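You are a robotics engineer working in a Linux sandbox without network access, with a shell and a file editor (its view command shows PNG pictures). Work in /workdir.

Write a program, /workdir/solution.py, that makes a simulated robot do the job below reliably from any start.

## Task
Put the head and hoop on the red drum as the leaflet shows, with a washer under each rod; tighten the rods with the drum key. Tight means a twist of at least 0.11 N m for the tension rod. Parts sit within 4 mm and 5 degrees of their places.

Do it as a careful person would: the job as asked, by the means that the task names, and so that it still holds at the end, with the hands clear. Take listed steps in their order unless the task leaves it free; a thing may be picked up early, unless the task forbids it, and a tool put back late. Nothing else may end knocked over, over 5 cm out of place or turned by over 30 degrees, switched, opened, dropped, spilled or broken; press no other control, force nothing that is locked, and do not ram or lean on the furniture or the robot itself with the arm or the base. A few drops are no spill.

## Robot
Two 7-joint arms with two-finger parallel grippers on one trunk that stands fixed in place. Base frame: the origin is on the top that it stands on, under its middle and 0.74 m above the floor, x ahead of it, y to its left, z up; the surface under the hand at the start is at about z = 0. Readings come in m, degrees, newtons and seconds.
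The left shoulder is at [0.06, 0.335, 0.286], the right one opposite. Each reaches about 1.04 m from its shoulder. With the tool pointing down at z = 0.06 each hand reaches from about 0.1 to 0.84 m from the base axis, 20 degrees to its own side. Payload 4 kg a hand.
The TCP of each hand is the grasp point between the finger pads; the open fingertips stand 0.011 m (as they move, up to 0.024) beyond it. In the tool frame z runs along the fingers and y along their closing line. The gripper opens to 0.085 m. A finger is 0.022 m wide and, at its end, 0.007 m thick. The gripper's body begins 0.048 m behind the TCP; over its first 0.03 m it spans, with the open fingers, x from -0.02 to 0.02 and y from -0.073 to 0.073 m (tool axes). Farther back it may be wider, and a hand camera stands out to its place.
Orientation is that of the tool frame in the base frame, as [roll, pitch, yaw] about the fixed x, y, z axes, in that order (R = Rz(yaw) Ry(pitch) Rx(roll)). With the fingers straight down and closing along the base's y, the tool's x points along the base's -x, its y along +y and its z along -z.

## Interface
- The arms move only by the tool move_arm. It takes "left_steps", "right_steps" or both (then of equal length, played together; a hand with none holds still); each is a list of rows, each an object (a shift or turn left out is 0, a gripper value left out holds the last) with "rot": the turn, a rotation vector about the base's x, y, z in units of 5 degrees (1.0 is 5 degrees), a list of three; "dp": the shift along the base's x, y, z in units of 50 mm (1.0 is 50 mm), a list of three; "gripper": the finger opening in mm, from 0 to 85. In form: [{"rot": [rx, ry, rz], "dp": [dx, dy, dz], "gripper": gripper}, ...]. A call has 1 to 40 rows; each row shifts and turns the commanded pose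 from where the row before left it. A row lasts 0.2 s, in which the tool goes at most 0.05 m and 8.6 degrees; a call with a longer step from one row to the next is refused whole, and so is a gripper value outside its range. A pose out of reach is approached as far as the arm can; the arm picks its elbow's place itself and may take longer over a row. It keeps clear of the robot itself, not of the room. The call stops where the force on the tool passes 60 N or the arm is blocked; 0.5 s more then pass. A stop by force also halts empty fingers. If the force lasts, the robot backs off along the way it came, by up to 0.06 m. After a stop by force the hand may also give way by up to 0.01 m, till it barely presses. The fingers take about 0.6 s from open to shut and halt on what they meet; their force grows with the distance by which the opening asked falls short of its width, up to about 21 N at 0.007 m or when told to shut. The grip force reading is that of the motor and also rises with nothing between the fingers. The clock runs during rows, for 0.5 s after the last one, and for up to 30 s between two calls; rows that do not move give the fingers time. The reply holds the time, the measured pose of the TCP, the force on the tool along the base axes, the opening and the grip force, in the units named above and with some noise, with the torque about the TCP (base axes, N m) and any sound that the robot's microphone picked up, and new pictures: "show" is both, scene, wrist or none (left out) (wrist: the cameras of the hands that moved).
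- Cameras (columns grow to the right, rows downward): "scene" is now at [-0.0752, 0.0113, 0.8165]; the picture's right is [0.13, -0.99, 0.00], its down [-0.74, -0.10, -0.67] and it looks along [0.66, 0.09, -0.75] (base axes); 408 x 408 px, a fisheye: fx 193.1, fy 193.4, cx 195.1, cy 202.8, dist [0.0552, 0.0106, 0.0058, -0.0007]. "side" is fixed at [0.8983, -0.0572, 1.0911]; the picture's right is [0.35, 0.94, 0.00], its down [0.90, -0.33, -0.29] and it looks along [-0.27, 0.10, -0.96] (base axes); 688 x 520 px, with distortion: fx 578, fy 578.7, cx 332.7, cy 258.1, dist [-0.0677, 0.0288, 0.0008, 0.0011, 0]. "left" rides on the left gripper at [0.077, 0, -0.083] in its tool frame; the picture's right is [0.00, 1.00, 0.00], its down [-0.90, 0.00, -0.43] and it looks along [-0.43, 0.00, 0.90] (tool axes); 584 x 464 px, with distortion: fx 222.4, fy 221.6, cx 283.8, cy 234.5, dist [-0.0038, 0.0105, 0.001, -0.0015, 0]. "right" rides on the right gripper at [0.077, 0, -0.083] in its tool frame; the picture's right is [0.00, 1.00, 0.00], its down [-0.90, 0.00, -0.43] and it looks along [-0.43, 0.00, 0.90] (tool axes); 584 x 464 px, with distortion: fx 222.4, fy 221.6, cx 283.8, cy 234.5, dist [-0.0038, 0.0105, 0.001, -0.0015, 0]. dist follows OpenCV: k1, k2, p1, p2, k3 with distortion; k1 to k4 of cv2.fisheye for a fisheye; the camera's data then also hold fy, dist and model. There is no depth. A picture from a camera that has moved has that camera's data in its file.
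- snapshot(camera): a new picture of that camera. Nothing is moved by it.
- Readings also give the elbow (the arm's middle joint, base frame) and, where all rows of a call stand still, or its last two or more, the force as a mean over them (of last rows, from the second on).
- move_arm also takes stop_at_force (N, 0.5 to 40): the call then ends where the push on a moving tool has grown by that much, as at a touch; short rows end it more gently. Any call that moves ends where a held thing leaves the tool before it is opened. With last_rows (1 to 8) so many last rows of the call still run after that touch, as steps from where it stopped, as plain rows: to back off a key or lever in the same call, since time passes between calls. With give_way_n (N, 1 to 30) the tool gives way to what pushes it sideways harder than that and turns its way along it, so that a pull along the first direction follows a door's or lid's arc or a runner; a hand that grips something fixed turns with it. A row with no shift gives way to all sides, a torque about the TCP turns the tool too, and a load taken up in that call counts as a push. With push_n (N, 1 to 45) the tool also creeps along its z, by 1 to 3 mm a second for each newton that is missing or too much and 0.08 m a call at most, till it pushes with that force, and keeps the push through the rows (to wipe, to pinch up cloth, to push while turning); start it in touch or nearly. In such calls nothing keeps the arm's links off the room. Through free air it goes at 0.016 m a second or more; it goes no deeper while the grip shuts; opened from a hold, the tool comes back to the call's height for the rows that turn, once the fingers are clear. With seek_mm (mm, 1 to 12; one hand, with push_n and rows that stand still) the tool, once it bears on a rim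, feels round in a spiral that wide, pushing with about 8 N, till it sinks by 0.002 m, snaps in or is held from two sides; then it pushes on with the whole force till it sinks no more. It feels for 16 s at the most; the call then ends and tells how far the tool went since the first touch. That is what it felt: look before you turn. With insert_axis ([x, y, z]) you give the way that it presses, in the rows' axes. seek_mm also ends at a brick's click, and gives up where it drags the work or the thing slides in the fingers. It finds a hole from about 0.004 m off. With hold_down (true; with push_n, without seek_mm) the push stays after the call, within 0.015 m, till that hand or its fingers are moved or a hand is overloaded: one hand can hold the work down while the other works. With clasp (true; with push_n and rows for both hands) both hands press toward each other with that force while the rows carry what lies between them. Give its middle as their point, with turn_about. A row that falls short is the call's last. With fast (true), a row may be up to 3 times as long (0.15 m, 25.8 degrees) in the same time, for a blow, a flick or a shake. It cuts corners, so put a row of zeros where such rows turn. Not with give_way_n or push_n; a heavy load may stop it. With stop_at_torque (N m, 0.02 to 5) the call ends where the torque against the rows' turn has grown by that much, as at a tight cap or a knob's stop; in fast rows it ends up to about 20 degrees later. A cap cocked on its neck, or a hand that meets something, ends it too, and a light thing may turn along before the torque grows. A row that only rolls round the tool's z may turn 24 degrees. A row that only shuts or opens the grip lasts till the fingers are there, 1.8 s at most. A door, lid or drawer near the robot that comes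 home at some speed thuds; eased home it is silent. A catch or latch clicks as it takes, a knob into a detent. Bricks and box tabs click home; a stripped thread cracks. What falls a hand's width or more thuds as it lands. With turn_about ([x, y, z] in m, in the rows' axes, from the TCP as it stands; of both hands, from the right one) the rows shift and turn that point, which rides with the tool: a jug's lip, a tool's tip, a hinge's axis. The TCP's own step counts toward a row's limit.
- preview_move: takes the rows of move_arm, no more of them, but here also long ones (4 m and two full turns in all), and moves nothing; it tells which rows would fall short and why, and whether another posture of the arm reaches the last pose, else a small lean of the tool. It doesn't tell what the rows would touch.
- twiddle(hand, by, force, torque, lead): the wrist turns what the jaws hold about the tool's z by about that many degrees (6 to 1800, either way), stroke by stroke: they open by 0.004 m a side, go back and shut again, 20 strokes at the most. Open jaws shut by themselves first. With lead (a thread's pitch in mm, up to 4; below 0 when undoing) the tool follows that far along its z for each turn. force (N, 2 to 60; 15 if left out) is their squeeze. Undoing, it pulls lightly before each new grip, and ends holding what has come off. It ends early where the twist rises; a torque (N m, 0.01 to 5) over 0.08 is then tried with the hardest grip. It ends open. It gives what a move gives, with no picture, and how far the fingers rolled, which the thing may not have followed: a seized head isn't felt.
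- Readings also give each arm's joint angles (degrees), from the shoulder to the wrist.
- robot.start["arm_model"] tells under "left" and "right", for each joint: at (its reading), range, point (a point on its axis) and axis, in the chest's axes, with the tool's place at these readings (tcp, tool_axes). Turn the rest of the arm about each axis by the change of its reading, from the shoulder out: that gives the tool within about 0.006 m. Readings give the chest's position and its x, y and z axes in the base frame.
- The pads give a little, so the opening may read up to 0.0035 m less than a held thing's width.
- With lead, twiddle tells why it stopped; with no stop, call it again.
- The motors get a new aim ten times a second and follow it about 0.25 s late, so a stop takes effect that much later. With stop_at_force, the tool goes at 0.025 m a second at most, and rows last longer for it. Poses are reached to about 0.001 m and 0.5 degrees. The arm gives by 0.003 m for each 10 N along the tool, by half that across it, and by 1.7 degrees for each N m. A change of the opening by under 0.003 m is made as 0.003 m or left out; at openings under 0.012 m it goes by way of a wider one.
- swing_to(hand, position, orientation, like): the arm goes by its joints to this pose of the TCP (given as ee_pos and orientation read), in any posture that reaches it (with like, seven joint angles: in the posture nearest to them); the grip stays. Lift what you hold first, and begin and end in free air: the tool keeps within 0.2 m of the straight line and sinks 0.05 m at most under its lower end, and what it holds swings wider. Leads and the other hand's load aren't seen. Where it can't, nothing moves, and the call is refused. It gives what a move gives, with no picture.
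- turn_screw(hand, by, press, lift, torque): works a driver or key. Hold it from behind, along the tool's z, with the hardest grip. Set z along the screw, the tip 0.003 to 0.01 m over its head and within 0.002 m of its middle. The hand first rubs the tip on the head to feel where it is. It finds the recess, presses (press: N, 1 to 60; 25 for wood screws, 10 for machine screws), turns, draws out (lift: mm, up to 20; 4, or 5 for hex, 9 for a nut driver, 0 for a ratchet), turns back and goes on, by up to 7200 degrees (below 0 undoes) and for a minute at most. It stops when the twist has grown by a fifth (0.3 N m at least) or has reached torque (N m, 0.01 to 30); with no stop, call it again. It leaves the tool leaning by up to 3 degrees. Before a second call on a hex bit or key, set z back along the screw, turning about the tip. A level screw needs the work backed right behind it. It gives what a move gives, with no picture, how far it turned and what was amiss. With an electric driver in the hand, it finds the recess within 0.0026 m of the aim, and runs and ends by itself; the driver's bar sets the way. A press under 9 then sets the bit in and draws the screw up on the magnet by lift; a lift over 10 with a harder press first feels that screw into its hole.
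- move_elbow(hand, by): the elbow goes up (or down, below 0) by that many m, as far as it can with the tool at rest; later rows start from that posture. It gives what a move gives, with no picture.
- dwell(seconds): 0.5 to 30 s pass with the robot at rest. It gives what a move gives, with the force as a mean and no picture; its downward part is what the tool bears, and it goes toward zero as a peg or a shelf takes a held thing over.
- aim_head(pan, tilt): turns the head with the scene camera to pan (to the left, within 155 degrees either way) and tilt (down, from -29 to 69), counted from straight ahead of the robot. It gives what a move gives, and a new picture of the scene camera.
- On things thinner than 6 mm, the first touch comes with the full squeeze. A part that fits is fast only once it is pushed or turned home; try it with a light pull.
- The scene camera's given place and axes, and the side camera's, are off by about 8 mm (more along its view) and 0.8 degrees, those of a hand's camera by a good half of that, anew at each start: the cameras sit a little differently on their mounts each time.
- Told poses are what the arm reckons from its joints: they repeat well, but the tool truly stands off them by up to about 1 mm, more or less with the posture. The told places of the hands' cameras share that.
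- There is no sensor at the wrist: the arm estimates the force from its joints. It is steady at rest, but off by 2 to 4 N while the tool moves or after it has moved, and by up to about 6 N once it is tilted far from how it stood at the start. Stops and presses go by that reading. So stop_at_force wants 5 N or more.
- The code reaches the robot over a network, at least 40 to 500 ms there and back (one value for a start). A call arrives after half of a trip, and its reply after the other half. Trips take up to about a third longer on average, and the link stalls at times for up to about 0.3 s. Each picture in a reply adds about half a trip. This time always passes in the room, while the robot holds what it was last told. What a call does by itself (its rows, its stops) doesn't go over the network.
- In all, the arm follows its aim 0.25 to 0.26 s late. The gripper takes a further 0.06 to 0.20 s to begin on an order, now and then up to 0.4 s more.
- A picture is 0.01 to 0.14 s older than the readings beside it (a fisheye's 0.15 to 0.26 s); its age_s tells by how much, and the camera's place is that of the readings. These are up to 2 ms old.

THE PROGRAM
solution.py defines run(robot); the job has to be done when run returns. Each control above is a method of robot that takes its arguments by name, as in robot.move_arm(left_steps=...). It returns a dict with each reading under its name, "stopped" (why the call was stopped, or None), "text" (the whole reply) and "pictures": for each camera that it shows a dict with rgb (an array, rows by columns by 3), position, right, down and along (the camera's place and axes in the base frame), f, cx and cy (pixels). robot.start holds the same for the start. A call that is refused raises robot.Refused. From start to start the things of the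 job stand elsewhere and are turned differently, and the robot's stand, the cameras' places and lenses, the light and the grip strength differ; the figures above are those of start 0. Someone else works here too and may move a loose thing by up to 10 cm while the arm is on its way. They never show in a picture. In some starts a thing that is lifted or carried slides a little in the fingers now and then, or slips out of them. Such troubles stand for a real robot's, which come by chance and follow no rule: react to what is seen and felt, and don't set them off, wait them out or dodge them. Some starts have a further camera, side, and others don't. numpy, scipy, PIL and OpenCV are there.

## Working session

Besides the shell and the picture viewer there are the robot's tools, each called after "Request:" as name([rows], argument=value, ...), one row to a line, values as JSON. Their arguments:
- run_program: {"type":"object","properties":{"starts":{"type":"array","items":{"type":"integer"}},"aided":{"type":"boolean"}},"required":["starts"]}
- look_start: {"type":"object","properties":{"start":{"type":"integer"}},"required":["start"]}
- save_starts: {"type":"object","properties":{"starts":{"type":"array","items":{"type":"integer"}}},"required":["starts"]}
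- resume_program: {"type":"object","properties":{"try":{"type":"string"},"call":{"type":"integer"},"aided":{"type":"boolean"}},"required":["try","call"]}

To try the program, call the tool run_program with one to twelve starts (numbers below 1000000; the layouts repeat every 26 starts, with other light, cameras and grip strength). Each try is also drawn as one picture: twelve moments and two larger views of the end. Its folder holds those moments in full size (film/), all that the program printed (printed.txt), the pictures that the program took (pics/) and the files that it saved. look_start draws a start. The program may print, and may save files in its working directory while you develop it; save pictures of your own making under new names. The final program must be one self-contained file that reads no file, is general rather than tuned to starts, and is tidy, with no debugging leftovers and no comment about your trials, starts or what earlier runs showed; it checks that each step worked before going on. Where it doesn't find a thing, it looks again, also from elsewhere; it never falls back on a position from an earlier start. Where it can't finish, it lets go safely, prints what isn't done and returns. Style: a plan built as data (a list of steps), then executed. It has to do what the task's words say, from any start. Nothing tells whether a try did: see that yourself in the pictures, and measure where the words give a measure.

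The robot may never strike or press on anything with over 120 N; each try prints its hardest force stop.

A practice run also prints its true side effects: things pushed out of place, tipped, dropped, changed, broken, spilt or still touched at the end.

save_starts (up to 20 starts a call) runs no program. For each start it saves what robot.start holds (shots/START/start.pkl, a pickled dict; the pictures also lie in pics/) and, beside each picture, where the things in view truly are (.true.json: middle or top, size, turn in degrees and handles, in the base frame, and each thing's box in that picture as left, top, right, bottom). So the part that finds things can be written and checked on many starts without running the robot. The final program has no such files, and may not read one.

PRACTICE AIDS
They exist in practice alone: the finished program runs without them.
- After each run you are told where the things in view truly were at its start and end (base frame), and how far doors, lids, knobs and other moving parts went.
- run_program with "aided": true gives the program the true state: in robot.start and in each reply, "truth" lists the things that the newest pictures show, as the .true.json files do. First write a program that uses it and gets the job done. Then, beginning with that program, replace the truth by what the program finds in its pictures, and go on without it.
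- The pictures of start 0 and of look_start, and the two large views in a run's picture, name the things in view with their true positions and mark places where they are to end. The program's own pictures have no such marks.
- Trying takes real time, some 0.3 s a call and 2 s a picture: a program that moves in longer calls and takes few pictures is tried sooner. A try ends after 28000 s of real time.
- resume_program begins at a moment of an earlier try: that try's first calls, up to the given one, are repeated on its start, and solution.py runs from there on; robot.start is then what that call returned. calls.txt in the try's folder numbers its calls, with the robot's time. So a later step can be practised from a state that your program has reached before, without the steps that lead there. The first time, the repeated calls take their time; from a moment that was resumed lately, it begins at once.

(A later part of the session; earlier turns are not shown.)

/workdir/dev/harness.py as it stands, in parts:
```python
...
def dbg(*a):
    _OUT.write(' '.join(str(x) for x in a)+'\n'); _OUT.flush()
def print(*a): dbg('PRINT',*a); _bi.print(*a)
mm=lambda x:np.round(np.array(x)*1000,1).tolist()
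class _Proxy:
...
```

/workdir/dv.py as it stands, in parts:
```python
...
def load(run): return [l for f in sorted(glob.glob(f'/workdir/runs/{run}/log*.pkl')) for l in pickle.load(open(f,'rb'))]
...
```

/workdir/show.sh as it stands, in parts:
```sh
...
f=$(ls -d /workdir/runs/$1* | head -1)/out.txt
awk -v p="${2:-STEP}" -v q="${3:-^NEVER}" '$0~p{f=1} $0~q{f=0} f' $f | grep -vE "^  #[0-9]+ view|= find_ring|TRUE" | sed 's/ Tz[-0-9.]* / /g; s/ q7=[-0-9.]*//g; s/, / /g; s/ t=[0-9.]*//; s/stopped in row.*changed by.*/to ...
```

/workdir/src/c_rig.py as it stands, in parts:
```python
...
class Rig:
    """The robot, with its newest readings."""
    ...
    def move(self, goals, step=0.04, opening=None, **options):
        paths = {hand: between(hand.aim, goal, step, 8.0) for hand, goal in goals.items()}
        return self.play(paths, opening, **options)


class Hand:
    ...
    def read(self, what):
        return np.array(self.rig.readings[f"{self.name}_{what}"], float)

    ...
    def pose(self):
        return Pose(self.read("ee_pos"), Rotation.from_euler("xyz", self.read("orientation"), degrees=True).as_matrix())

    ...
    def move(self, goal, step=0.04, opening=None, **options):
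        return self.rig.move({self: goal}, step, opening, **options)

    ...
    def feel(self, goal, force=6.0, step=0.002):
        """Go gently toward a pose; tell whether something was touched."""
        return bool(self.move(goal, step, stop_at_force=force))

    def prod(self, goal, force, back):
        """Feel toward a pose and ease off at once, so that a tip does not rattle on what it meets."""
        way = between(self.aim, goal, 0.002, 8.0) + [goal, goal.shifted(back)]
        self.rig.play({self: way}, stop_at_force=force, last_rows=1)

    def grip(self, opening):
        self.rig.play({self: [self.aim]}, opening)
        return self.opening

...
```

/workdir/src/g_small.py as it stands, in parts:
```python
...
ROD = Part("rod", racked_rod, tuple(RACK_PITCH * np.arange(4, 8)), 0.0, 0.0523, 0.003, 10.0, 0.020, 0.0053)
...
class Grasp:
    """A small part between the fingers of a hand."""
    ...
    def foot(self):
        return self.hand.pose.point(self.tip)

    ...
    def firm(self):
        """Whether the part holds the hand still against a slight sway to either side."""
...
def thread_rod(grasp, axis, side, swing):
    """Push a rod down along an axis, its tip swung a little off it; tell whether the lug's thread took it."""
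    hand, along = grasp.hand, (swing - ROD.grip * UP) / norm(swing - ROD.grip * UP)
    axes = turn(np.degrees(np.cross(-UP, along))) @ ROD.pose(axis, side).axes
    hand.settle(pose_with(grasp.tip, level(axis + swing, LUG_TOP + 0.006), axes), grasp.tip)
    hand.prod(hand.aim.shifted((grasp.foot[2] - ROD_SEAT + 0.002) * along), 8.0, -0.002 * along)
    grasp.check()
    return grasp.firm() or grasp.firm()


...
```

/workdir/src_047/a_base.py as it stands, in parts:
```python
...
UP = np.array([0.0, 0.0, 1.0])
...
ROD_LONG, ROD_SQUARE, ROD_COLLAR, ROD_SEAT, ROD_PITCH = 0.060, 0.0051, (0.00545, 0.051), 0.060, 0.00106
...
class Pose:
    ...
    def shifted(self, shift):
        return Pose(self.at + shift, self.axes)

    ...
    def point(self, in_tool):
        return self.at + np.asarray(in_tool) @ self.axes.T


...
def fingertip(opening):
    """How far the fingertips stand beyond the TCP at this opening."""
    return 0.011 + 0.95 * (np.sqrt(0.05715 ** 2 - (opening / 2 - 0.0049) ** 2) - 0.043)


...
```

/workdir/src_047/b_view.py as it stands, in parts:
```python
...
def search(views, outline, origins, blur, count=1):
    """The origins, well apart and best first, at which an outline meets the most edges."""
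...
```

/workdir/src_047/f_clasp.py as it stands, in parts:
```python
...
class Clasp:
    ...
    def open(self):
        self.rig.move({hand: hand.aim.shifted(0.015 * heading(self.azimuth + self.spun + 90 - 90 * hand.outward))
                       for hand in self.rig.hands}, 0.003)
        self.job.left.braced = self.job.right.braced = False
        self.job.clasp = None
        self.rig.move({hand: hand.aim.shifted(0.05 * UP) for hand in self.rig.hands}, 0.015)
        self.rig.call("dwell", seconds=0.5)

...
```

```bash
cd /workdir && ls runs | sed 's/_start.*//' | sort | uniq -c | tail -30 | tr '\n' ' '; python3 - <<'E'
import glob,re
rows=[]
for d in sorted(glob.glob('runs/0[34]*_start*')):
    try: L=open(d+'/out.txt').read().split('\n')
    except: continue
    for i,l in enumerate(L):
        if l.startswith('THREAD'):
            # walk back to the push
            j=i-1; firm=[]
            while j>0 and not L[j].startswith(('THREAD','STEP')) and '= washer' not in L[j]:
                if L[j].startswith('FIRM'): firm.append((j,L[j].split()[1]))
                j-=1
            if not firm: continue
            k=firm[-1][0]-4
            push=L[k]
            m=re.search(r'\[([-\d.]+), ([-\d.]+), ([-\d.]+)\] \[.*?\] F\[(.*?)\]',push)
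            z=l.split(' z')[1].split()[0]
            rows.append((d[5:],l.split(']')[0][7:]+']',l.split('] ')[1].split()[0],z,m.group(3),m.group(4),'STOP' if '>>' in push else '',[f for _,f in firm[::-1]]))
print(len(rows))
for r in rows:
    if r[6] or r[2]!='True' or len(r[7])>1: print(*r)
E
```

```text
      1 031       6 032       4 033      10 034      10 035       1 036       1 037      12 038       8 039      12 040       1 041      12 042      12 043       1 044      12 045      12 046      12 047       2 048       2 049       1 050       1 051       1 052       1 053       1 054       1 055       1 056       1 057       1 058       1 059       8 060 99
040_start11 left [0.0, 0.0] True 59.6 136.6 0.7, -0.3, 2.6 STOP ['0.1']
040_start19 right [0.0, 0.0] False 61.7 139.4 -1.8, -0.5, 6.0  ['2.6', '2.6']
040_start20 left [0.0, 0.0] True 62.3 139.4 1.6, -0.4, 2.9 STOP ['0.2']
040_start8 left [0.0, 0.0] True 60.1 137.7 -0.5, -0.6, 3.3 STOP ['0.1']
046_start50 left [0.0, 0.0] True 58.6 138.9 -0.5, 0.5, 5.0  ['2.7', '0.3']
046_start54 left [0.0, 0.0] False 61.2 136.8 -0.5, 1.3, -3.5 STOP ['4.2', '1.5']
046_start56 left [0.0, 0.0] True 61.1 137.4 0.0, -1.1, 1.6 STOP ['0.2']
046_start58 left [0.0, 0.0] True 59.6 136.3 -2.2, 2.0, 1.8 STOP ['0.2']
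046_start60 left [0.0, 0.0] True 59.4 135.8 -0.1, 1.0, 0.4 STOP ['0.2']
049_start63 left [0.0, 0.0] True 61.2 137.8 -1.8, 2.0, 1.9 STOP ['1.0', '0.2']
```

```bash
cd /workdir && python3 - <<'E'
import glob,re,numpy as np
rows=[]
for d in sorted(glob.glob('runs/0[34]*_start*')):
    try: L=open(d+'/out.txt').read().split('\n')
    except: continue
    for i,l in enumerate(L):
        if l.startswith('THREAD'):
            j=i-1; firm=[]
            while j>0 and not L[j].startswith(('THREAD','STEP')) and '= washer' not in L[j]:
                if L[j].startswith('FIRM'): firm.append((j,L[j].split()[1]))
                j-=1
            if not firm: continue
            k=firm[-1][0]-4
            push=L[k]
            m=re.search(r'\[([-\d.]+), ([-\d.]+), ([-\d.]+)\] \[.*?\] F\[(.*?)\]',push)
            z=float(l.split(' z')[1].split()[0])
            rows.append((z,float(m.group(4).split(',')[2]),float(firm[0][1]),'>>' in push))
R=np.array(rows)
print(np.round(np.percentile(R[:,0],[0,5,25,50,75,95,100]),1), np.round(np.percentile(R[:,1],[0,5,25,50,75,95,100]),1))
print(np.round(R[np.argsort(R[:,0])],1).tolist())
E
grep -n "" runs/047_start70/calls.txt | sed -n 195,215p | cut -c1-200; for r in 050 051 052 053 054 055 056 057 058 059; do echo == $r; grep -vE "view|TRUE" runs/${r}_start70/out.txt | cut -c1-190 | head -12; done 2>/dev/null | head -130
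```

```text
[58.6 59.1 59.3 59.5 59.7 61.1 62.3] [-3.5  0.6  2.   2.9  4.6  6.2  7.1]
[[58.6, 5.0, 0.3, 0.0], [58.8, 0.5, 0.2, 0.0], [59.0, 0.6, 0.1, 0.0], [59.0, 1.8, 0.1, 0.0], [59.0, 0.1, 0.1, 0.0], [59.1, 3.8, 0.2, 0.0], [59.1, 2.7, 0.2, 0.0], [59.1, 3.1, 0.2, 0.0], [59.1, 2.4, 0.2, 0.0], [59.2, 2.3, 0.2, 0.0], [59.2, 1.4, 0.1, 0.0], [59.2, 3.6, 0.2, 0.0], [59.2, 4.6, 0.3, 0.0], [59.2, 2.4, 0.3, 0.0], [59.2, 2.4, 0.2, 0.0], [59.3, 4.6, 0.1, 0.0], [59.3, 3.7, 0.1, 0.0], [59.3, 3.2, 0.1, 0.0], [59.3, 2.1, 0.1, 0.0], [59.3, 2.5, 0.2, 0.0], [59.3, 4.7, 0.2, 0.0], [59.3, 0.8, 0.2, 0.0], [59.3, 1.1, 0.1, 0.0], [59.3, 3.6, 0.2, 0.0], [59.3, 2.1, 0.2, 0.0], [59.3, 1.9, 0.1, 0.0], [59.4, 3.9, 0.1, 0.0], [59.4, 5.0, 0.1, 0.0], [59.4, 1.3, 0.2, 0.0], [59.4, 6.2, 0.1, 0.0], [59.4, 3.8, 0.1, 0.0], [59.4, 6.6, 0.1, 0.0], [59.4, 1.1, 0.1, 0.0], [59.4, 0.4, 0.2, 1.0], [59.4, 2.8, 0.1, 0.0], [59.4, 2.2, 0.2, 0.0], [59.4, 2.9, 0.3, 0.0], [59.4, 5.9, 0.2, 0.0], [59.4, 1.5, 0.2, 0.0], [59.5, 2.2, 0.1, 0.0], [59.5, 4.0, 0.1, 0.0], [59.5, 3.0, 0.1, 0.0], [59.5, 2.0, 0.1, 0.0], [59.5, 2.9, 0.1, 0.0], [59.5, 5.0, 0.1, 0.0], [59.5, 2.9, 0.1, 0.0], [59.5, 1.9, 0.1, 0.0], [59.5, 6.3, 0.1, 0.0], [59.5, 6.0, 0.4, 0.0], [59.5, 1.5, 0.1, 0.0], [59.5, 4.5, 0.1, 0.0], [59.6, 2.5, 0.1, 0.0], [59.6, 3.3, 0.2, 0.0], [59.6, 6.7, 0.2, 0.0], [59.6, 0.8, 0.2, 0.0], [59.6, 2.8, 0.1, 0.0], [59.6, 1.3, 0.1, 0.0], [59.6, 5.4, 0.1, 0.0], [59.6, 2.6, 0.1, 1.0], [59.6, 2.8, 0.1, 0.0], [59.6, 3.9, 0.1, 0.0], [59.6, 5.2, 0.4, 0.0], [59.6, 4.6, 0.1, 0.0], [59.6, 6.0, 0.3, 0.0], [59.6, 0.8, 0.1, 0.0], [59.6, 2.7, 0.2, 0.0], [59.6, 6.1, 0.1, 0.0], [59.6, 0.3, 0.1, 0.0], [59.6, 3.5, 0.1, 0.0], [59.6, 3.3, 0.1, 0.0], [59.6, 1.8, 0.2, 1.0], [59.6, 3.6, 0.3, 0.0], [59.7, 6.0, 0.1, 0.0], [59.7, 2.1, 0.1, 0.0], [59.7, 2.0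, 0.1, 0.0], [59.7, 2.7, 0.1, 0.0], [59.7, 3.3, 0.1, 0.0], [59.7, 2.5, 0.1, 0.0], [59.7, 1.4, 0.1, 0.0], [59.7, 5.2, 0.2, 0.0], [59.7, 2.8, 0.1, 0.0], [59.8, 2.1, 0.1, 0.0], [59.8, 3.2, 0.1, 0.0], [59.8, 2.2, 0.1, 0.0], [59.9, 6.2, 0.3, 0.0], [59.9, 6.7, 0.1, 0.0], [60.1, 3.8, 0.2, 0.0], [60.1, 3.3, 0.1, 1.0], [60.1, 1.9, 0.2, 0.0], [60.2, 5.8, 0.3, 0.0], [60.3, 5.6, 0.2, 0.0], [60.8, 4.2, 0.1, 0.0], [60.9, 4.1, 0.2, 0.0], [61.1, 1.6, 0.2, 1.0], [61.2, -3.5, 1.5, 1.0], [61.2, 1.9, 0.2, 1.0], [61.7, 7.1, 0.0, 0.0], [61.7, 6.0, 2.6, 0.0], [62.3, 2.9, 0.2, 1.0]]
195:195 374.1 s move_arm
196:196 378.7 s move_arm
197:197 380.1 s move_arm
198:198 381.5 s move_arm
199:199 382.8 s move_arm
200:200 384.9 s move_arm
201:201 386.2 s move_arm
202:202 387.7 s move_arm
203:203 388.7 s move_arm
204:204 390.1 s move_arm
205:205 391.4 s move_arm
206:206 392.4 s move_arm
207:207 393.6 s move_arm
208:208 395.0 s move_arm
209:209 396.4 s move_arm
210:210 398.4 s move_arm
211:211 399.7 s move_arm
212:212 401.2 s move_arm
213:213 402.2 s move_arm
214:214 403.4 s move_arm
215:215 404.8 s move_arm
== 050
== 051
== 052
== 053
== 054
== 055
== 056
foot [607.1, 24.5, 68.6]
  #1 t=384.8 6 r [607.3, 23.9, 136.0] [179.9, -10.2, 46.8] F[1.4, 3.7, 0.7] Tz0.05 w5.2 q7=6.2 
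foot [608.5, 24.9, 59.3]
  #2 t=385.8 1 r [607.3, 23.9, 136.0] [179.9, -10.2, 46.8] F[1.6, 4.3, 0.0] Tz0.04 w5.2 q7=6.2 
  ST 0 shell [0.525, -0.065, 0.05] -178.0 hoop [0.524, -0.065, 0.098] 0 W [(0.097, 137.0), (0.097, -133.0), (0.097, 47.0)] R [([0.608, 0.024, 0.09], 0)]
  #4 t=387.2 1 r [607.3, 23.9, 136.0] [179.9, -10.2, 46.8] F[1.6, 4.0, 0.1] Tz0.05 w5.2 q7=6.2 
  ST 1 shell [0.525, -0.065, 0.05] -178.0 hoop [0.524, -0.065, 0.098] 0 W [(0.097, 137.0), (0.097, -133.0), (0.097, 47.0)] R [([0.608, 0.024, 0.09], 0)]
  #6 t=388.6 1 r [607.3, 23.9, 136.0] [180.0, -10.3, 46.8] F[1.5, 3.9, 0.1] Tz0.04 w5.2 q7=6.2 
  ST 2 shell [0.525, -0.065, 0.05] -178.0 hoop [0.524, -0.065, 0.098] 0 W [(0.097, 137.0), (0.097, -133.0), (0.097, 47.0)] R [([0.608, 0.024, 0.09], 0)]
  #8 t=390.0 1 r [607.3, 23.9, 136.0] [180.0, -10.3, 46.8] F[1.7, 4.0, 0.2] Tz0.05 w5.2 q7=6.2 
  ST 3 shell [0.525, -0.065, 0.05] -178.0 hoop [0.524, -0.065, 0.098] 0 W [(0.097, 137.0), (0.097, -133.0), (0.097, 47.0)] R [([0.608, 0.024, 0.09], 0)]
  #10 t=391.4 1 r [607.3, 23.9, 136.0] [180.0, -10.3, 46.8] F[1.4, 4.2, 0.0] Tz0.04 w5.2 q7=6.2 
== 057
.7, -10.1, 46.7]
right_contact_force: [0.3, 2.4, -2.6]
right_ft_torque: [-0.3, 0.32, 0.04]
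right_grip_width: 0.0052
right_grasp_force: 43.0
right_joint angles: [22.6, 49.5, -18.7, 65.6, 13.7, 57.2, 6.4]
right_elbow: [0.3561, -0.2131, 0.5611]
right joints allow a turn about the tool's z of: [220.0, -190.0]
chest position: [-0.0, -0.0001, 0.2857]
chest axes: [[1.0, 0.0, 0.0], [0.0, 1.0, 0.0], [0.0, 0.0, 1.0]]
head pan, tilt: [1.9, 39.5]
stopped in row 6 (right hand): the force on the tool changed by as much as was asked; the commanded pose now lies on the row's line, as far along as the tool got stopped in row 6 (right hand
== 058
  #2 t=384.6 3 r [607.0, 25.1, 146.3] [-177.9, -11.3, 46.4] F[-0.9, -0.9, -1.5] Tz-0.01 w5.2 q7=7.6 
  #3 t=386.0 3 r [607.7, 23.5, 145.6] [-177.8, -11.5, 46.4] F[1.0, 1.2, -1.8] Tz0.01 w5.2 q7=7.9 
  #4 t=387.4 3 r [607.7, 23.5, 145.4] [-177.8, -11.5, 46.4] F[1.1, 0.9, -2.1] Tz0.09 w5.2 q7=7.9 
  #5 t=389.4 6 r [608.2, 23.9, 138.4] [-177.8, -11.5, 46.4] F[-1.3, -0.4, 3.7] Tz0.24 w5.2 q7=7.9 
  #6 t=390.8 3 r [609.0, 23.7, 138.4] [-177.6, -11.5, 46.4] F[-1.8, 0.3, 3.6] Tz0.2 w5.2 q7=8.1 
  #7 t=392.2 3 r [608.3, 24.9, 138.3] [-178.0, -11.6, 46.4] F[0.3, -0.8, 3.6] Tz0.07 w5.2 q7=7.6 
  #8 t=393.2 1 r [608.6, 24.6, 138.3] [-177.8, -11.6, 46.4] F[-0.6, 0.5, 4.3] Tz0.09 w5.2 q7=7.9 
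FIRM 1.3
  #9 t=394.6 3 r [609.3, 23.8, 138.4] [-177.7, -11.7, 46.5] F[-2.1, 1.0, 3.9] Tz0.08 w5.2 q7=8.2 
  #10 t=396.0 3 r [608.6, 24.7, 138.4] [-178.1, -11.8, 46.4] F[0.5, -0.4, 3.6] Tz0.0 w5.2 q7=7.7 
  #11 t=396.9 1 r [608.9, 24.6, 138.4] [-177.8, -11.8, 46.5] F[-0.9, 0.3, 3.5] Tz0.0 w5.2 q7=8.0 
FIRM 1.1
== 059
  #1 t=385.8 1 r [606.1, 23.1, 140.0] [-180.0, -9.8, 46.8] F[-0.1, 1.8, -2.1] Tz-0.12 w5.2 q7=6.2 
  ST risen shell [0.525, -0.064, 0.05] -178.0 hoop [0.524, -0.065, 0.098] 0 W [(0.097, 137.0), (0.097, -132.0), (0.097, 47.0)] R [([0.607, 0.024, 0.094], 0)]
  #3 t=387.7 3 r [607.4, 22.1, 140.3] [180.0, -9.8, 46.7] F[-0.9, 2.0, -2.2] Tz-0.09 w5.2 q7=6.4 
  #4 t=389.1 3 r [605.4, 24.2, 140.0] [180.0, -9.8, 46.7] F[0.2, 1.1, -2.6] Tz-0.02 w5.2 q7=6.1 
  #5 t=390.0 1 r [606.6, 22.8, 139.7] [180.0, -9.8, 46.7] F[-0.5, 1.6, -3.0] Tz-0.11 w5.2 q7=6.3 
FIRM 2.9
  #6 t=391.4 3 r [607.6, 22.1, 140.2] [-179.9, -9.8, 46.7] F[-1.4, 2.0, -2.8] Tz-0.08 w5.2 q7=6.5 
  #7 t=392.8 3 r [605.0, 24.5, 140.1] [179.9, -9.8, 46.8] F[-0.3, 0.5, -3.1] Tz-0.03 w5.2 q7=6.0 
  #8 t=393.8 1 r [606.4, 23.5, 140.0] [-180.0, -9.8, 46.7] F[-0.3, 0.5, -3.3] Tz-0.08 w5.2 q7=6.2 
FIRM 3.5
False
  ST swayed shell [0.525, -0.064, 0.05] -178.0 hoop [0.524, -0.065, 0.098] 0 W [(0.097, 137.0), (0.097, -132.0), (0.097, 47.0)] R [([0.607, 0.024, 0.094], 0)]
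```

```bash
cd /workdir && cat dev/s16.py; for r in 046_start54 046_start56 046_start60 040_start20 049_start63; do echo == $r; python3 - $r <<'E'
import sys,re
L=open(f'runs/{sys.argv[1]}/out.txt').read().split('\n')
for i,l in enumerate(L):
    if l.startswith('FIRM') and not L[i-4].startswith('FIRM') and '>>' in L[i-4]:
        for x in L[i-6:i+14]: print(re.sub(r' Tz\S+| q7=\S+','',x)[:170])
E
done
```

```text
def _st(tag):
    T=_ROBOT[0].snapshot(camera='scene').get('truth') or []
    sh=[t for t in T if t['name']=='drum shell'][0]; ho=[t for t in T if t['name']=='drum hoop'][0]
    dbg('  ST',tag,'shell',sh['centre'],sh['yaw'],'hoop',ho['centre'],ho['tilt'],'W',[(t['centre'][2],t['yaw']) for t in T if t['name']=='sleeved washer'],'R',[(t['centre'],t['tilt']) for t in T if t['name']=='tension rod' and t['centre'][2]>.05])
def _begin(robot):
    robot=_ROBOT[0]=_Proxy(robot)
    s0=_pk.load(open('/workdir/shots/0/start.pkl','rb')); robot.start=dict(robot.start); robot.start.setdefault('arm_model',s0['arm_model'])
    rig=Rig(robot); hand=rig.right
    return robot,rig,hand,Grasp(hand,ROD,level(hand.pose.point((-ROD.inset,0,fingertip(ROD.width))),0.0686))
def _state():
    T=_ROBOT[0].snapshot(camera='scene').get('truth') or []
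    sh=[t for t in T if t['name']=='drum shell'][0]
    return np.array(sh['centre']),sh['yaw'],[(t['centre'][2],t['yaw']) for t in T if t['name']=='sleeved washer'],[np.array(t['centre']) for t in T if t['name']=='tension rod' and t['centre'][2]>.05][0]
def run(robot):
    robot,rig,hand,grasp=_begin(robot); _W[0]=60
    hand.rise(0.002); _st('risen')
    dbg(grasp.firm() or grasp.firm()); _st('swayed')
== 046_start54
  #232 t=508.6 3 l [422.7, -140.7, 145.9] [179.8, -10.1, -138.4] F[-0.1, 0.6, 0.1] w5.1 
  #233 t=510.2 3 l [423.9, -141.2, 145.9] [179.9, -10.1, -138.4] F[-1.2, 1.0, 0.0] w5.1 
  #234 t=512.5 6 l [423.3, -140.9, 136.8] [179.8, -10.1, -138.4] F[-0.5, 1.3, -3.5] w5.1 >> stopped in row 6 (left hand): the force on the tool changed by as much as was 
  #235 t=514.2 3 l [422.3, -139.3, 138.7] [179.9, -10.1, -138.4] F[-0.7, 0.4, -1.0] w5.1 
  #236 t=515.8 3 l [425.3, -142.2, 139.1] [179.7, -10.0, -138.4] F[-1.8, 3.1, 2.5] w5.1 
  #237 t=517.0 1 l [424.0, -140.8, 138.5] [179.9, -10.1, -138.4] F[-1.1, 0.3, -0.5] w5.1 
FIRM 4.2
  #238 t=518.6 3 l [422.9, -139.5, 138.7] [-180.0, -10.0, -138.5] F[-1.3, 0.5, 0.5] w5.1 
  #239 t=520.2 3 l [423.4, -141.1, 137.9] [179.6, -10.0, -138.5] F[-4.0, 3.5, -0.8] w5.1 
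  #240 t=521.4 1 l [423.4, -140.9, 138.4] [179.9, -10.0, -138.5] F[-1.5, 2.3, -0.7] w5.1 
FIRM 1.5
THREAD left [0.0, 0.0] False z61.2 [('sle', [0.422, -0.142, 0.1], -47.0, 2), ('ten', [0.422, -0.143, 0.091], -48.0, 1)]
  #242 t=523.6 2 l [423.4, -141.1, 146.1] [-180.0, -10.0, -138.5] F[-1.8, 0.3, -2.0] w5.1 
  #243 t=525.2 3 l [425.3, -142.2, 146.0] [-177.5, -9.3, -139.4] F[-2.3, 2.6, 0.0] w5.1 
  #244 t=526.8 3 l [422.8, -140.4, 145.2] [-177.0, -9.1, -139.4] F[-1.6, 0.1, -0.3] w5.1 
  #245 t=528.4 3 l [423.1, -140.3, 145.8] [-177.0, -9.1, -139.4] F[-0.2, 0.3, 0.8] w5.1 
  #246 t=530.6 6 l [422.2, -141.6, 136.7] [-177.2, -9.3, -139.5] F[-0.4, 0.6, 3.3] w5.5 
  #247 t=532.3 3 l [422.1, -141.4, 136.7] [-176.7, -9.3, -139.5] F[0.5, -4.8, 2.1] w5.5 
  #248 t=533.9 3 l [422.2, -141.6, 136.7] [-177.2, -9.3, -139.5] F[-3.3, 0.8, 2.9] w5.5 
  #249 t=535.1 1 l [422.2, -141.5, 136.7] [-177.2, -9.3, -139.5] F[-2.6, -0.4, 2.8] w5.5 
== 046_start56
  #236 t=418.3 3 l [447.2, 92.9, 145.7] [-179.9, -10.0, 95.3] F[0.9, 0.9, -0.7] w5.1 
  #237 t=419.5 3 l [447.1, 92.9, 145.9] [-179.9, -10.0, 95.3] F[-1.5, 0.0, -0.9] w5.1 
  #238 t=421.6 6 l [446.1, 93.1, 137.4] [-179.9, -10.1, 95.4] F[0.0, -1.1, 1.6] w5.1 >> stopped in row 6 (left hand): the force on the tool changed by as much as was aske
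  #239 t=422.8 3 l [446.2, 93.1, 137.4] [-179.6, -10.1, 95.3] F[-4.1, -1.0, 2.4] w5.1 
  #240 t=424.0 3 l [446.0, 93.1, 137.4] [-180.0, -10.0, 95.4] F[3.0, 0.0, 1.1] w5.1 
  #241 t=424.8 1 l [446.0, 93.1, 137.4] [-179.9, -10.0, 95.4] F[1.4, 0.0, 1.5] w5.1 
FIRM 0.2
THREAD left [0.0, 0.0] True z61.1 [('sle', [0.445, 0.095, 0.097], -174.0, 0), ('ten', [0.446, 0.095, 0.09], -175.0, 0)]
  #243 t=425.9 1 l [446.8, 93.3, 137.1] [-179.9, -10.0, 95.4] F[0.8, -0.3, 1.1] w16.0 
  #244 t=427.1 3 l [446.7, 93.3, 167.0] [-180.0, -10.0, 95.4] F[-0.6, 1.3, -0.2] w16.0 
STEP 13 put rod 3 into its lug real 652 robot 427.1
  #245 t=432.6 24 l [642.6, 59.1, 98.3] [180.0, -9.6, 0.0] F[1.5, 2.2, -1.9] w20.0 
  #246 view 66 left
   = racked_rod [643.7, 58.7, 0.0] d(rad,tan)=[-0.3, -0.8] match 0.44 view 66
  #247 t=434.2 4 l [643.4, 58.4, 85.7] [180.0, -9.7, 0.0] F[1.2, -0.6, -0.1] w20.0 
  #248 t=435.4 3 l [643.3, 58.7, 84.6] [180.0, -9.6, 0.0] F[0.5, 1.0, 0.6] w20.0 
  #249 t=436.9 4 l [642.9, 59.2, 77.4] [180.0, -9.6, 0.0] F[0.5, 0.3, 1.6] w20.0 
  #250 t=437.9 1 l [643.0, 59.2, 77.6] [180.0, -9.6, 0.0] F[0.6, 0.8, 1.7] w5.1 
  #251 t=440.1 8 l [642.6, 59.2, 121.6] [180.0, -9.6, 0.0] F[0.2, 1.0, -1.9] w5.1 
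  #252 t=446.9 31 l [360.1, -38.1, 204.8] [179.8, -9.9, -174.4] F[0.6, 1.1, -0.2] w5.1 
== 046_start60
  #212 t=388.7 19 l [446.6, 127.2, 149.0] [-179.8, -9.9, 121.3] F[0.5, -0.5, -0.5] w5.1 
  #213 t=390.0 3 l [446.3, 127.2, 145.8] [-179.8, -9.9, 121.3] F[0.6, -0.6, -0.6] w5.1 
  #214 t=392.0 6 l [447.0, 127.0, 135.8] [-179.8, -9.9, 121.3] F[-0.1, 1.0, 0.4] w5.1 >> stopped in row 6 (left hand): the force on the tool changed by as much as was ask
  #215 t=393.2 3 l [447.1, 127.0, 135.8] [-179.6, -10.0, 121.2] F[-3.8, 0.3, 1.3] w5.1 
  #216 t=394.5 3 l [446.9, 126.9, 135.8] [179.9, -9.9, 121.5] F[2.6, 2.7, -0.3] w5.1 
  #217 t=395.4 1 l [447.0, 127.0, 135.8] [-179.9, -9.9, 121.4] F[0.2, 1.1, 0.2] w5.1 
FIRM 0.2
THREAD left [0.0, 0.0] True z59.4 [('sle', [0.445, 0.129, 0.097], -149.0, 0), ('ten', [0.445, 0.128, 0.09], -149.0, 0)]
  #219 t=396.9 1 l [447.0, 127.0, 135.8] [-179.9, -9.9, 121.3] F[0.2, 1.0, 0.1] w16.0 
  #220 t=398.2 3 l [446.7, 127.1, 166.2] [-179.9, -9.9, 121.3] F[-0.1, 0.6, 0.3] w16.0 
STEP 13 put rod 3 into its lug real 605 robot 398.2
  #221 t=404.3 27 l [691.2, 57.4, 99.2] [179.8, -10.1, 0.1] F[-0.4, 0.6, 1.0] w19.8 
  #222 view 61 left
   = racked_rod [694.1, 59.8, 0.0] d(rad,tan)=[0.7, 1.2] match 0.50 view 61
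  #223 t=406.1 4 l [692.9, 61.3, 84.8] [179.8, -10.1, 0.1] F[-0.2, 0.8, 1.9] w19.8 
  #224 t=407.4 3 l [693.2, 59.9, 85.1] [179.8, -10.1, 0.1] F[0.2, 0.9, 1.3] w19.8 
  #225 t=408.7 3 l [692.3, 60.0, 84.1] [179.8, -10.1, 0.1] F[0.6, 0.7, 0.9] w19.8 
  #226 t=410.1 4 l [692.4, 60.1, 76.9] [179.8, -10.1, 0.1] F[0.1, 0.4, 1.0] w19.8 
  #227 t=411.4 1 l [692.3, 60.0, 77.0] [179.8, -10.1, 0.1] F[0.1, 0.3, 1.1] w5.1 
  #228 t=413.7 8 l [692.0, 60.0, 121.6] [179.8, -10.1, 0.1] F[-0.4, -0.1, -0.4] w5.1 
== 040_start20
  #212 t=399.2 19 l [419.5, 173.1, 150.1] [179.9, -10.1, 126.1] F[0.6, -0.1, 1.3] w5.3 
  #213 t=400.6 3 l [419.5, 172.9, 146.5] [179.9, -10.1, 126.1] F[0.0, -1.4, 2.7] w5.3 
  #214 t=402.7 6 l [419.6, 172.8, 139.4] [179.9, -10.1, 126.0] F[1.6, -0.4, 2.9] w5.3 >> stopped in row 6 (left hand): the force on the tool changed by as much as was ask
  #215 t=404.0 3 l [419.7, 172.8, 139.4] [-179.9, -10.1, 126.0] F[-0.7, -1.7, 3.1] w5.3 
  #216 t=405.4 3 l [419.5, 172.8, 139.4] [179.7, -10.1, 126.2] F[4.4, 1.2, 1.0] w5.3 
  #217 t=406.3 1 l [419.6, 172.8, 139.4] [179.9, -10.1, 126.1] F[2.2, -0.7, 1.4] w5.3 
FIRM 0.2
THREAD left [0.0, 0.0] True z62.3 [('sle', [0.419, 0.174, 0.097], -143.0, 0), ('ten', [0.419, 0.174, 0.09], -143.0, 0)]
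  #219 t=407.7 1 l [419.6, 172.8, 139.4] [179.9, -10.1, 126.1] F[1.9, -0.7, 1.4] w16.1 
  #220 t=409.0 3 l [419.5, 173.2, 169.3] [179.8, -10.0, 126.1] F[0.4, -0.4, -1.6] w16.1 
STEP 13 put rod 3 into its lug real 644 robot 409.0
  #221 t=415.4 28 l [692.8, 57.1, 99.1] [-179.8, -9.7, 0.3] F[-0.2, -0.7, 0.5] w19.9 
  #222 view 60 left
   = racked_rod [693.1, 56.8, 0.0] d(rad,tan)=[-0.6, -0.8] match 0.38 view 60
  #223 t=417.3 4 l [692.2, 56.2, 84.3] [-179.8, -9.7, 0.3] F[-0.3, 0.8, 0.8] w19.9 
  #224 t=418.8 4 l [692.3, 56.1, 77.3] [-179.8, -9.8, 0.3] F[0.3, 0.2, 1.1] w19.9 
  #225 t=420.1 1 l [692.3, 56.2, 77.2] [-179.8, -9.8, 0.3] F[0.2, 0.2, 1.1] w5.6 
  #226 t=422.4 8 l [692.0, 56.2, 121.0] [-179.8, -9.7, 0.3] F[0.7, 0.2, -1.0] w5.6 
  #227 t=428.6 27 l [411.6, 18.5, 203.7] [180.0, -10.1, -143.3] F[-1.3, -0.2, 2.6] w5.3 
  #228 view 61 left
== 049_start63
  #244 t=408.7 3 l [390.7, -69.2, 144.9] [-179.9, -10.0, -159.3] F[-1.8, -0.3, 0.8] w5.1 
  #245 t=409.9 3 l [390.6, -69.1, 145.3] [-179.9, -9.9, -159.3] F[-1.0, -1.4, 0.8] w5.1 
  #246 t=411.7 6 l [390.8, -68.0, 137.8] [-179.8, -9.4, -159.3] F[-1.8, 2.0, 1.9] w5.4 >> stopped in row 6 (left hand): the force on the tool changed by as much as was as
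  #247 t=412.9 3 l [390.9, -68.1, 137.8] [179.9, -9.7, -159.2] F[1.1, -1.2, 1.0] w5.4 
  #248 t=414.0 3 l [391.4, -69.0, 137.9] [179.5, -10.0, -159.3] F[-3.0, 3.7, 2.1] w5.4 
  #249 t=415.0 1 l [391.3, -68.9, 137.9] [179.8, -10.0, -159.3] F[-0.4, -0.2, 0.8] w5.4 
FIRM 1.0
  #250 t=416.2 3 l [391.3, -68.8, 137.9] [-179.9, -10.0, -159.3] F[0.4, -2.9, 0.3] w5.4 
  #251 t=417.4 3 l [391.4, -69.0, 137.8] [179.6, -10.0, -159.2] F[-2.7, 3.6, 2.4] w5.1 
  #252 t=418.2 1 l [391.3, -68.9, 137.8] [179.8, -10.0, -159.3] F[-1.8, -0.3, 1.1] w5.1 
FIRM 0.2
THREAD left [0.0, 0.0] True z61.2 [('sle', [0.388, -0.07, 0.097], -66.0, 0), ('ten', [0.388, -0.07, 0.09], -70.0, 0)]
   TRUE shell [0.503, -0.027, 0.05] y-25.0 t0; head [0.502, -0.028, 0.093] y90.0 t0; hoop [0.502, -0.027, 0.098] y-24.0 t0; washer [0.617, 0.016, 0.098] y86.0 t0; washer 
  #255 t=419.4 1 l [391.3, -68.9, 137.8] [179.8, -10.1, -159.3] F[-2.0, -0.7, 1.1] w16.0 
  #256 t=420.6 3 l [391.3, -68.8, 168.5] [179.9, -10.0, -159.3] F[-2.1, -1.6, 1.4] w16.0 
STEP 14 put rod 4 into its lug real 445 robot 420.6
  #257 t=427.6 32 l [693.4, 96.6, 98.3] [179.8, -10.6, -0.1] F[-1.6, 0.6, 2.3] w20.1 
  #258 view 62 left
   = racked_rod [693.0, 96.1, 0.0] d(rad,tan)=[-0.8, -1.8] match 0.45 view 62
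  #259 t=429.1 4 l [691.0, 96.3, 85.9] [179.8, -10.7, -0.1] F[-1.2, -0.6, 2.7] w20.1 
```

```bash
cd /workdir && python3 - <<'E'
from ed1 import sub
import inspect
print(inspect.getsource(sub))
E
python3 - <<'E'
import re
p='/workdir/src/c_rig.py'; s=open(p).read()
old=s[s.index('    def prod('):s.index('    def grip(self, opening)')]
s=s.replace(old,''); open(p,'w').write(s)
p='/workdir/src/g_small.py'; s=open(p).read()
old='''    hand.prod(hand.aim.shifted((grasp.foot[2] - ROD_SEAT + 0.002) * along), 8.0, -0.002 * along)
'''
new='''    seated = hand.aim.shifted((grasp.foot[2] - ROD_SEAT + 0.002) * along)
    if hand.feel(seated, 8.0):  # a tip that lands hard may rattle in the lug's mouth: ease off and press again
        hand.move(hand.aim.shifted(-0.002 * along))
        hand.feel(seated, 8.0)
'''
assert old in s
open(p,'w').write(s.replace(old,new))
E
cat > dev/s18.py <<'E'
def _st(tag):
    T=_ROBOT[0].snapshot(camera='scene').get('truth') or []
    sh=[t for t in T if t['name']=='drum shell'][0]; ho=[t for t in T if t['name']=='drum hoop'][0]
    dbg('  ST',tag,'shell',sh['centre'],sh['yaw'],'hoop',ho['centre'],ho['tilt'],'W',[(t['centre'][2],t['tilt']) for t in T if t['name']=='sleeved washer'],'R',[(t['centre'],t['tilt']) for t in T if t['name']=='tension rod' and t['centre'][2]>.05])
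def run(robot):
    robot=_ROBOT[0]=_Proxy(robot); _W[0]=40
    s0=_pk.load(open('/workdir/shots/0/start.pkl','rb')); robot.start=dict(robot.start); robot.start.setdefault('arm_model',s0['arm_model'])
    rig=Rig(robot); hand=min(rig.hands,key=lambda h:h.opening)
    grasp=Grasp(hand,ROD,hand.pose.point((-ROD.inset,0,fingertip(ROD.width)))-ROD.grip*UP)
    dbg('foot',mm(grasp.foot))
    seated=hand.aim.shifted((ROD_SEAT-0.002-grasp.foot[2])*UP)
    hand.move(hand.aim.shifted(0.002*UP)); hand.feel(seated,8.0); dbg('foot',mm(grasp.foot))
    dbg(grasp.firm() or grasp.firm()); _st('swayed')
E
./mk.sh dev/harness.py dev/s10.py dev/s18.py; sed -n 232,236p runs/046_start54/calls.txt
```

```text
def sub(f,a,b,n=1):
    s=open(f).read(); assert s.count(a)==n,(f,a,s.count(a)); open(f,'w').write(s.replace(a,b))

232 508.6 s move_arm
233 510.2 s move_arm
234 512.5 s move_arm
235 514.2 s move_arm
236 515.8 s move_arm
```

Request:
resume_program(try="047_start70", call=200, aided=true)

```text
start 70: the program ran to its end; ended at 395 s after 9 calls; force stops 0; side effects: tom rod0 is still touched; picture: runs/061_start70/film.png
truly, at the start (base frame, m): drum shell middle [0.524, -0.066, 0.05], turned -178.0 degrees; drum head middle [0.56, -0.295, 0.069], turned 90.0 degrees; drum hoop middle [0.554, 0.322, 0.015], turned -156.0 degrees; sleeved washer middle [0.694, -0.17, 0.033], turned 90.0 degrees; sleeved washer middle [0.694, -0.132, 0.033], turned 90.0 degrees; sleeved washer middle [0.694, -0.094, 0.033], turned 90.0 degrees; sleeved washer middle [0.694, -0.056, 0.033], turned 90.0 degrees; tension rod middle [0.694, -0.018, 0.03], turned 90.0 degrees; tension rod middle [0.694, 0.02, 0.03], turned 90.0 degrees; tension rod middle [0.694,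 0.058, 0.03], turned 90.0 degrees; tension rod middle [0.694, 0.096, 0.03], turned 90.0 degrees; leaflet middle [0.221, -0.022, 0.133], turned 102.0 degrees; drum key middle [0.694, 0.145, 0.05], turned -180.0 degrees
truly, at the end (base frame, m): drum shell middle [0.525, -0.065, 0.05], turned -178.0 degrees; drum head middle [0.524, -0.064, 0.093], turned 75.0 degrees; drum hoop middle [0.524, -0.065, 0.098], turned -178.0 degrees; sleeved washer middle [0.608, 0.025, 0.097], turned 141.0 degrees; sleeved washer middle [0.435, 0.018, 0.097], turned -132.0 degrees; sleeved washer middle [0.613, -0.148, 0.097], turned 46.0 degrees; tension rod middle [0.607, 0.025, 0.09], turned 137.0 degrees; tension rod middle [0.694, 0.02, 0.03], turned 90.0 degrees; tension rod middle [0.694, 0.058, 0.03], turned 90.0 degrees; tension rod middle [0.694, 0.096, 0.03], turned 90.0 degrees; drum key middle [0.694, 0.145, 0.05], turned -180.0 degrees; yellow patch lead middle [0.415, 0.532, 0.004]; yellow patch plug middle [0.276, 0.508, 0.008], turned -90.0 degrees; green patch lead middle [0.415, 0.625, 0.004]; yellow patch plug middle [0.276, 0.556, 0.008], turned -90.0 degrees; green patch plug middle [0.276, 0.601, 0.008], turned -90.0 degrees
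```

Request:
resume_program(try="046_start54", call=234, aided=true)

```text
start 54: the program ran to its end; ended at 525 s after 9 calls; force stops 0; side effects: tom rod2 is still touched; picture: runs/062_start54/film.png
truly, at the start (base frame, m): drum shell middle [0.515, -0.062, 0.05], turned -4.0 degrees; drum head middle [0.56, -0.295, 0.069], turned 90.0 degrees; drum hoop middle [0.538, 0.319, 0.015], turned 178.0 degrees; sleeved washer middle [0.694, -0.17, 0.033], turned 90.0 degrees; sleeved washer middle [0.694, -0.132, 0.033], turned 90.0 degrees; sleeved washer middle [0.694, -0.094, 0.033], turned 90.0 degrees; sleeved washer middle [0.694, -0.056, 0.033], turned 90.0 degrees; tension rod middle [0.694, -0.018, 0.03], turned 90.0 degrees; tension rod middle [0.694, 0.02, 0.03], turned 90.0 degrees; tension rod middle [0.694, 0.058, 0.03], turned 90.0 degrees; tension rod middle [0.694, 0.096, 0.03], turned 90.0 degrees; leaflet middle [0.277, 0.101, 0.133], turned 88.0 degrees; drum key middle [0.694, 0.145, 0.05], turned -180.0 degrees; yellow patch plug middle [0.276, 0.508, 0.008], turned -90.0 degrees; yellow patch lead middle [0.415, 0.532, 0.004]
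truly, at the end (base frame, m): drum shell middle [0.514, -0.061, 0.05], turned -4.0 degrees; drum head middle [0.514, -0.06, 0.093], turned 74.0 degrees; drum hoop middle [0.515, -0.061, 0.098], turned 176.0 degrees; sleeved washer middle [0.606, 0.02, 0.097], turned 133.0 degrees; sleeved washer middle [0.434, 0.031, 0.097], turned -139.0 degrees; sleeved washer middle [0.423, -0.141, 0.097], turned -43.0 degrees; sleeved washer middle [0.595, -0.153, 0.097], turned 42.0 degrees; tension rod middle [0.606, 0.02, 0.09], turned 131.0 degrees; tension rod middle [0.434, 0.031, 0.09], turned -138.0 degrees; tension rod middle [0.423, -0.142, 0.09], turned -48.0 degrees; tension rod middle [0.694, 0.096, 0.03], turned 90.0 degrees; leaflet middle [0.277, 0.101, 0.133], turned 88.0 degrees; microphone barrel middle [0.34, -0.63, 0.052], turned -90.0 degrees; drum key middle [0.694, 0.145, 0.05], turned -180.0 degrees; microphone body middle [0.37, -0.73, 0.024], turned -90.0 degrees
```

Request:
resume_program(try="046_start56", call=238, aided=true)

```text
start 56: the program ran to its end; ended at 430 s after 9 calls; force stops 0; side effects: tom rod1 is still touched; picture: runs/063_start56/film.png
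truly, at the start (base frame, m): drum shell middle [0.458, -0.027, 0.05], turned -130.0 degrees; drum head middle [0.51, -0.295, 0.069], turned 90.0 degrees; drum hoop middle [0.539, 0.334, 0.015], turned -98.0 degrees; sleeved washer middle [0.644, -0.17, 0.033], turned 90.0 degrees; sleeved washer middle [0.644, -0.132, 0.033], turned 90.0 degrees; sleeved washer middle [0.644, -0.094, 0.033], turned 90.0 degrees; sleeved washer middle [0.644, -0.056, 0.033], turned 90.0 degrees; tension rod middle [0.644, -0.018, 0.03], turned 90.0 degrees; tension rod middle [0.644, 0.02, 0.03], turned 90.0 degrees; tension rod middle [0.644, 0.058, 0.03], turned 90.0 degrees; tension rod middle [0.644, 0.096, 0.03], turned 90.0 degrees; drum key middle [0.644, 0.145, 0.05], turned -180.0 degrees; leaflet middle [0.188, 0.048, 0.133], turned 85.0 degrees; yellow patch lead middle [0.365, 0.532, 0.004]; yellow patch plug middle [0.226, 0.508, 0.008], turned -90.0 degrees
truly, at the end (base frame, m): drum shell middle [0.457, -0.027, 0.05], turned -130.0 degrees; drum head middle [0.457, -0.026, 0.093], turned 90.0 degrees; drum hoop middle [0.457, -0.027, 0.098], turned -130.0 degrees; sleeved washer middle [0.578, -0.015, 0.097], turned 66.0 degrees; sleeved washer middle [0.446, 0.095, 0.097], turned -174.0 degrees; sleeved washer middle [0.335, -0.039, 0.097], turned -85.0 degrees; sleeved washer middle [0.468, -0.148, 0.097], turned -81.0 degrees; tension rod middle [0.579, -0.015, 0.09], turned 96.0 degrees; tension rod middle [0.446, 0.094, 0.09], turned -175.0 degrees; tension rod middle [0.644, 0.058, 0.03], turned 90.0 degrees; tension rod middle [0.644, 0.096, 0.03], turned 90.0 degrees; drum key middle [0.644, 0.145, 0.05], turned -180.0 degrees; leaflet middle [0.188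, 0.048, 0.133], turned 85.0 degrees; microphone barrel middle [0.29, -0.63, 0.052], turned -90.0 degrees; microphone body middle [0.32, -0.73, 0.024], turned -90.0 degrees
```

```bash
cd /workdir; for r in 061_start70 062_start54 063_start56; do echo == $r; sed 's/ Tz[-0-9.]* / /; s/ q7=[-0-9.]*//' runs/$r/out.txt | cut -c1-230; done; grep -n "def thread_rod" -A12 src/g_small.py
```

```text
== 061_start70
foot [607.5, 25.0, 59.3]
  #1 t=385.8 1 r [606.1, 23.1, 140.0] [-180.0, -9.8, 46.8] F[-0.1, 1.8, -2.1] w5.2 
  #2 t=387.1 2 r [606.4, 23.3, 136.3] [180.0, -9.8, 46.7] F[0.2, 1.1, -2.1] w5.2 
foot [607.0, 24.0, 59.4]
  #3 t=388.4 3 r [606.8, 23.0, 136.6] [-179.8, -9.8, 46.8] F[-1.6, 2.9, -2.1] w5.2 
  #4 t=389.8 3 r [606.0, 23.6, 136.3] [179.8, -9.9, 46.7] F[3.4, -0.6, -2.5] w5.2 
  #5 t=390.9 1 r [606.1, 23.6, 136.4] [-180.0, -9.8, 46.7] F[1.9, 0.1, -1.9] w5.2 
FIRM 1.0
  #6 t=392.2 3 r [606.9, 23.0, 136.3] [-179.8, -9.8, 46.8] F[-0.8, 2.2, -1.5] w5.2 
  #7 t=393.6 3 r [606.1, 23.6, 136.5] [179.8, -9.8, 46.7] F[3.4, -0.7, -2.0] w5.2 
  #8 t=394.6 1 r [606.1, 23.6, 136.6] [-180.0, -9.8, 46.7] F[2.1, -0.1, -1.4] w5.2 
FIRM 1.0
False
  ST swayed shell [0.525, -0.065, 0.05] -178.0 hoop [0.524, -0.065, 0.098] 0 W [(0.097, 0), (0.097, 0), (0.097, 0)] R [([0.607, 0.025, 0.09], 0)]
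== 062_start54
foot [422.0, -141.6, 59.8]
  #1 t=513.7 1 l [423.5, -141.1, 140.7] [179.9, -10.1, -138.4] F[-0.6, 1.1, -2.1] w5.1 
  #2 t=515.1 2 l [423.5, -141.4, 136.7] [179.9, -10.1, -138.4] F[-0.5, 0.5, -0.1] w5.1 
foot [422.4, -142.2, 59.9]
  #3 t=516.7 3 l [423.1, -140.6, 137.1] [-179.9, -10.2, -138.4] F[2.5, -2.7, -0.7] w5.1 
  #4 t=518.3 3 l [423.8, -141.5, 136.8] [179.6, -9.9, -138.5] F[-3.2, 3.1, 0.4] w5.1 
  #5 t=519.5 1 l [423.7, -141.4, 136.8] [180.0, -9.9, -138.5] F[-0.7, 0.3, -0.3] w5.1 
FIRM 1.1
  #6 t=521.1 3 l [423.1, -140.6, 137.0] [-179.8, -10.0, -138.5] F[1.1, -1.8, -0.4] w5.1 
  #7 t=522.7 3 l [423.6, -141.3, 136.8] [179.7, -9.9, -138.5] F[-2.9, 3.4, 0.4] w5.1 
  #8 t=523.8 1 l [423.5, -141.1, 136.8] [-180.0, -9.9, -138.5] F[-1.2, 1.5, -0.2] w5.1 
FIRM 0.9
False
  ST swayed shell [0.514, -0.061, 0.05] -4.0 hoop [0.515, -0.061, 0.098] 0 W [(0.097, 0), (0.097, 0), (0.097, 0), (0.097, 0)] R [([0.606, 0.02, 0.09], 0), ([0.434, 0.031, 0.09], 0), ([0.423, -0.142, 0.09], 0)]
== 063_start56
foot [445.8, 94.2, 60.6]
  #1 t=422.5 1 l [446.1, 93.0, 140.0] [-179.9, -10.0, 95.3] F[1.1, 1.0, -1.2] w5.1 
  #2 t=423.7 3 l [446.3, 92.9, 137.2] [-179.9, -10.1, 95.4] F[-1.9, 2.0, 4.4] w5.1 
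foot [446.0, 94.2, 60.4]
  #3 t=424.9 3 l [446.7, 92.9, 137.2] [-179.7, -10.1, 95.3] F[-5.4, 1.9, 5.2] w5.1 
  #4 t=426.1 3 l [445.8, 92.8, 137.2] [179.9, -10.0, 95.4] F[0.2, 1.3, 3.1] w5.1 
  #5 t=426.9 1 l [446.4, 92.7, 137.2] [-179.8, -10.1, 95.3] F[-3.0, 0.9, 3.6] w5.1 
FIRM 0.9
  #6 t=428.1 3 l [446.7, 92.8, 137.2] [-179.7, -10.1, 95.3] F[-5.4, 1.4, 4.1] w5.1 
  #7 t=429.4 3 l [445.8, 92.8, 137.2] [179.9, -10.0, 95.4] F[0.8, 0.6, 3.5] w5.1 
  #8 t=430.2 1 l [446.4, 92.7, 137.2] [-179.8, -10.1, 95.3] F[-1.5, 0.6, 4.4] w5.1 
FIRM 0.9
False
  ST swayed shell [0.457, -0.027, 0.05] -130.0 hoop [0.457, -0.027, 0.098] 0 W [(0.097, 0), (0.097, 0), (0.097, 0), (0.097, 0)] R [([0.579, -0.015, 0.09], 0), ([0.446, 0.094, 0.09], 0)]
269:def thread_rod(grasp, axis, side, swing):
270-    """Push a rod down along an axis, its tip swung a little off it; tell whether the lug's thread took it."""
271-    hand, along = grasp.hand, (swing - ROD.grip * UP) / norm(swing - ROD.grip * UP)
272-    axes = turn(np.degrees(np.cross(-UP, along))) @ ROD.pose(axis, side).axes
273-    hand.settle(pose_with(grasp.tip, level(axis + swing, LUG_TOP + 0.006), axes), grasp.tip)
274-    seated = hand.aim.shifted((grasp.foot[2] - ROD_SEAT + 0.002) * along)
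275-    if hand.feel(seated, 8.0):  # a tip that lands hard may rattle in the lug's mouth: ease off and press again
276-        hand.move(hand.aim.shifted(-0.002 * along))
277-        hand.feel(seated, 8.0)
278-    grasp.check()
279-    return grasp.firm() or grasp.firm()
280-
281-
```

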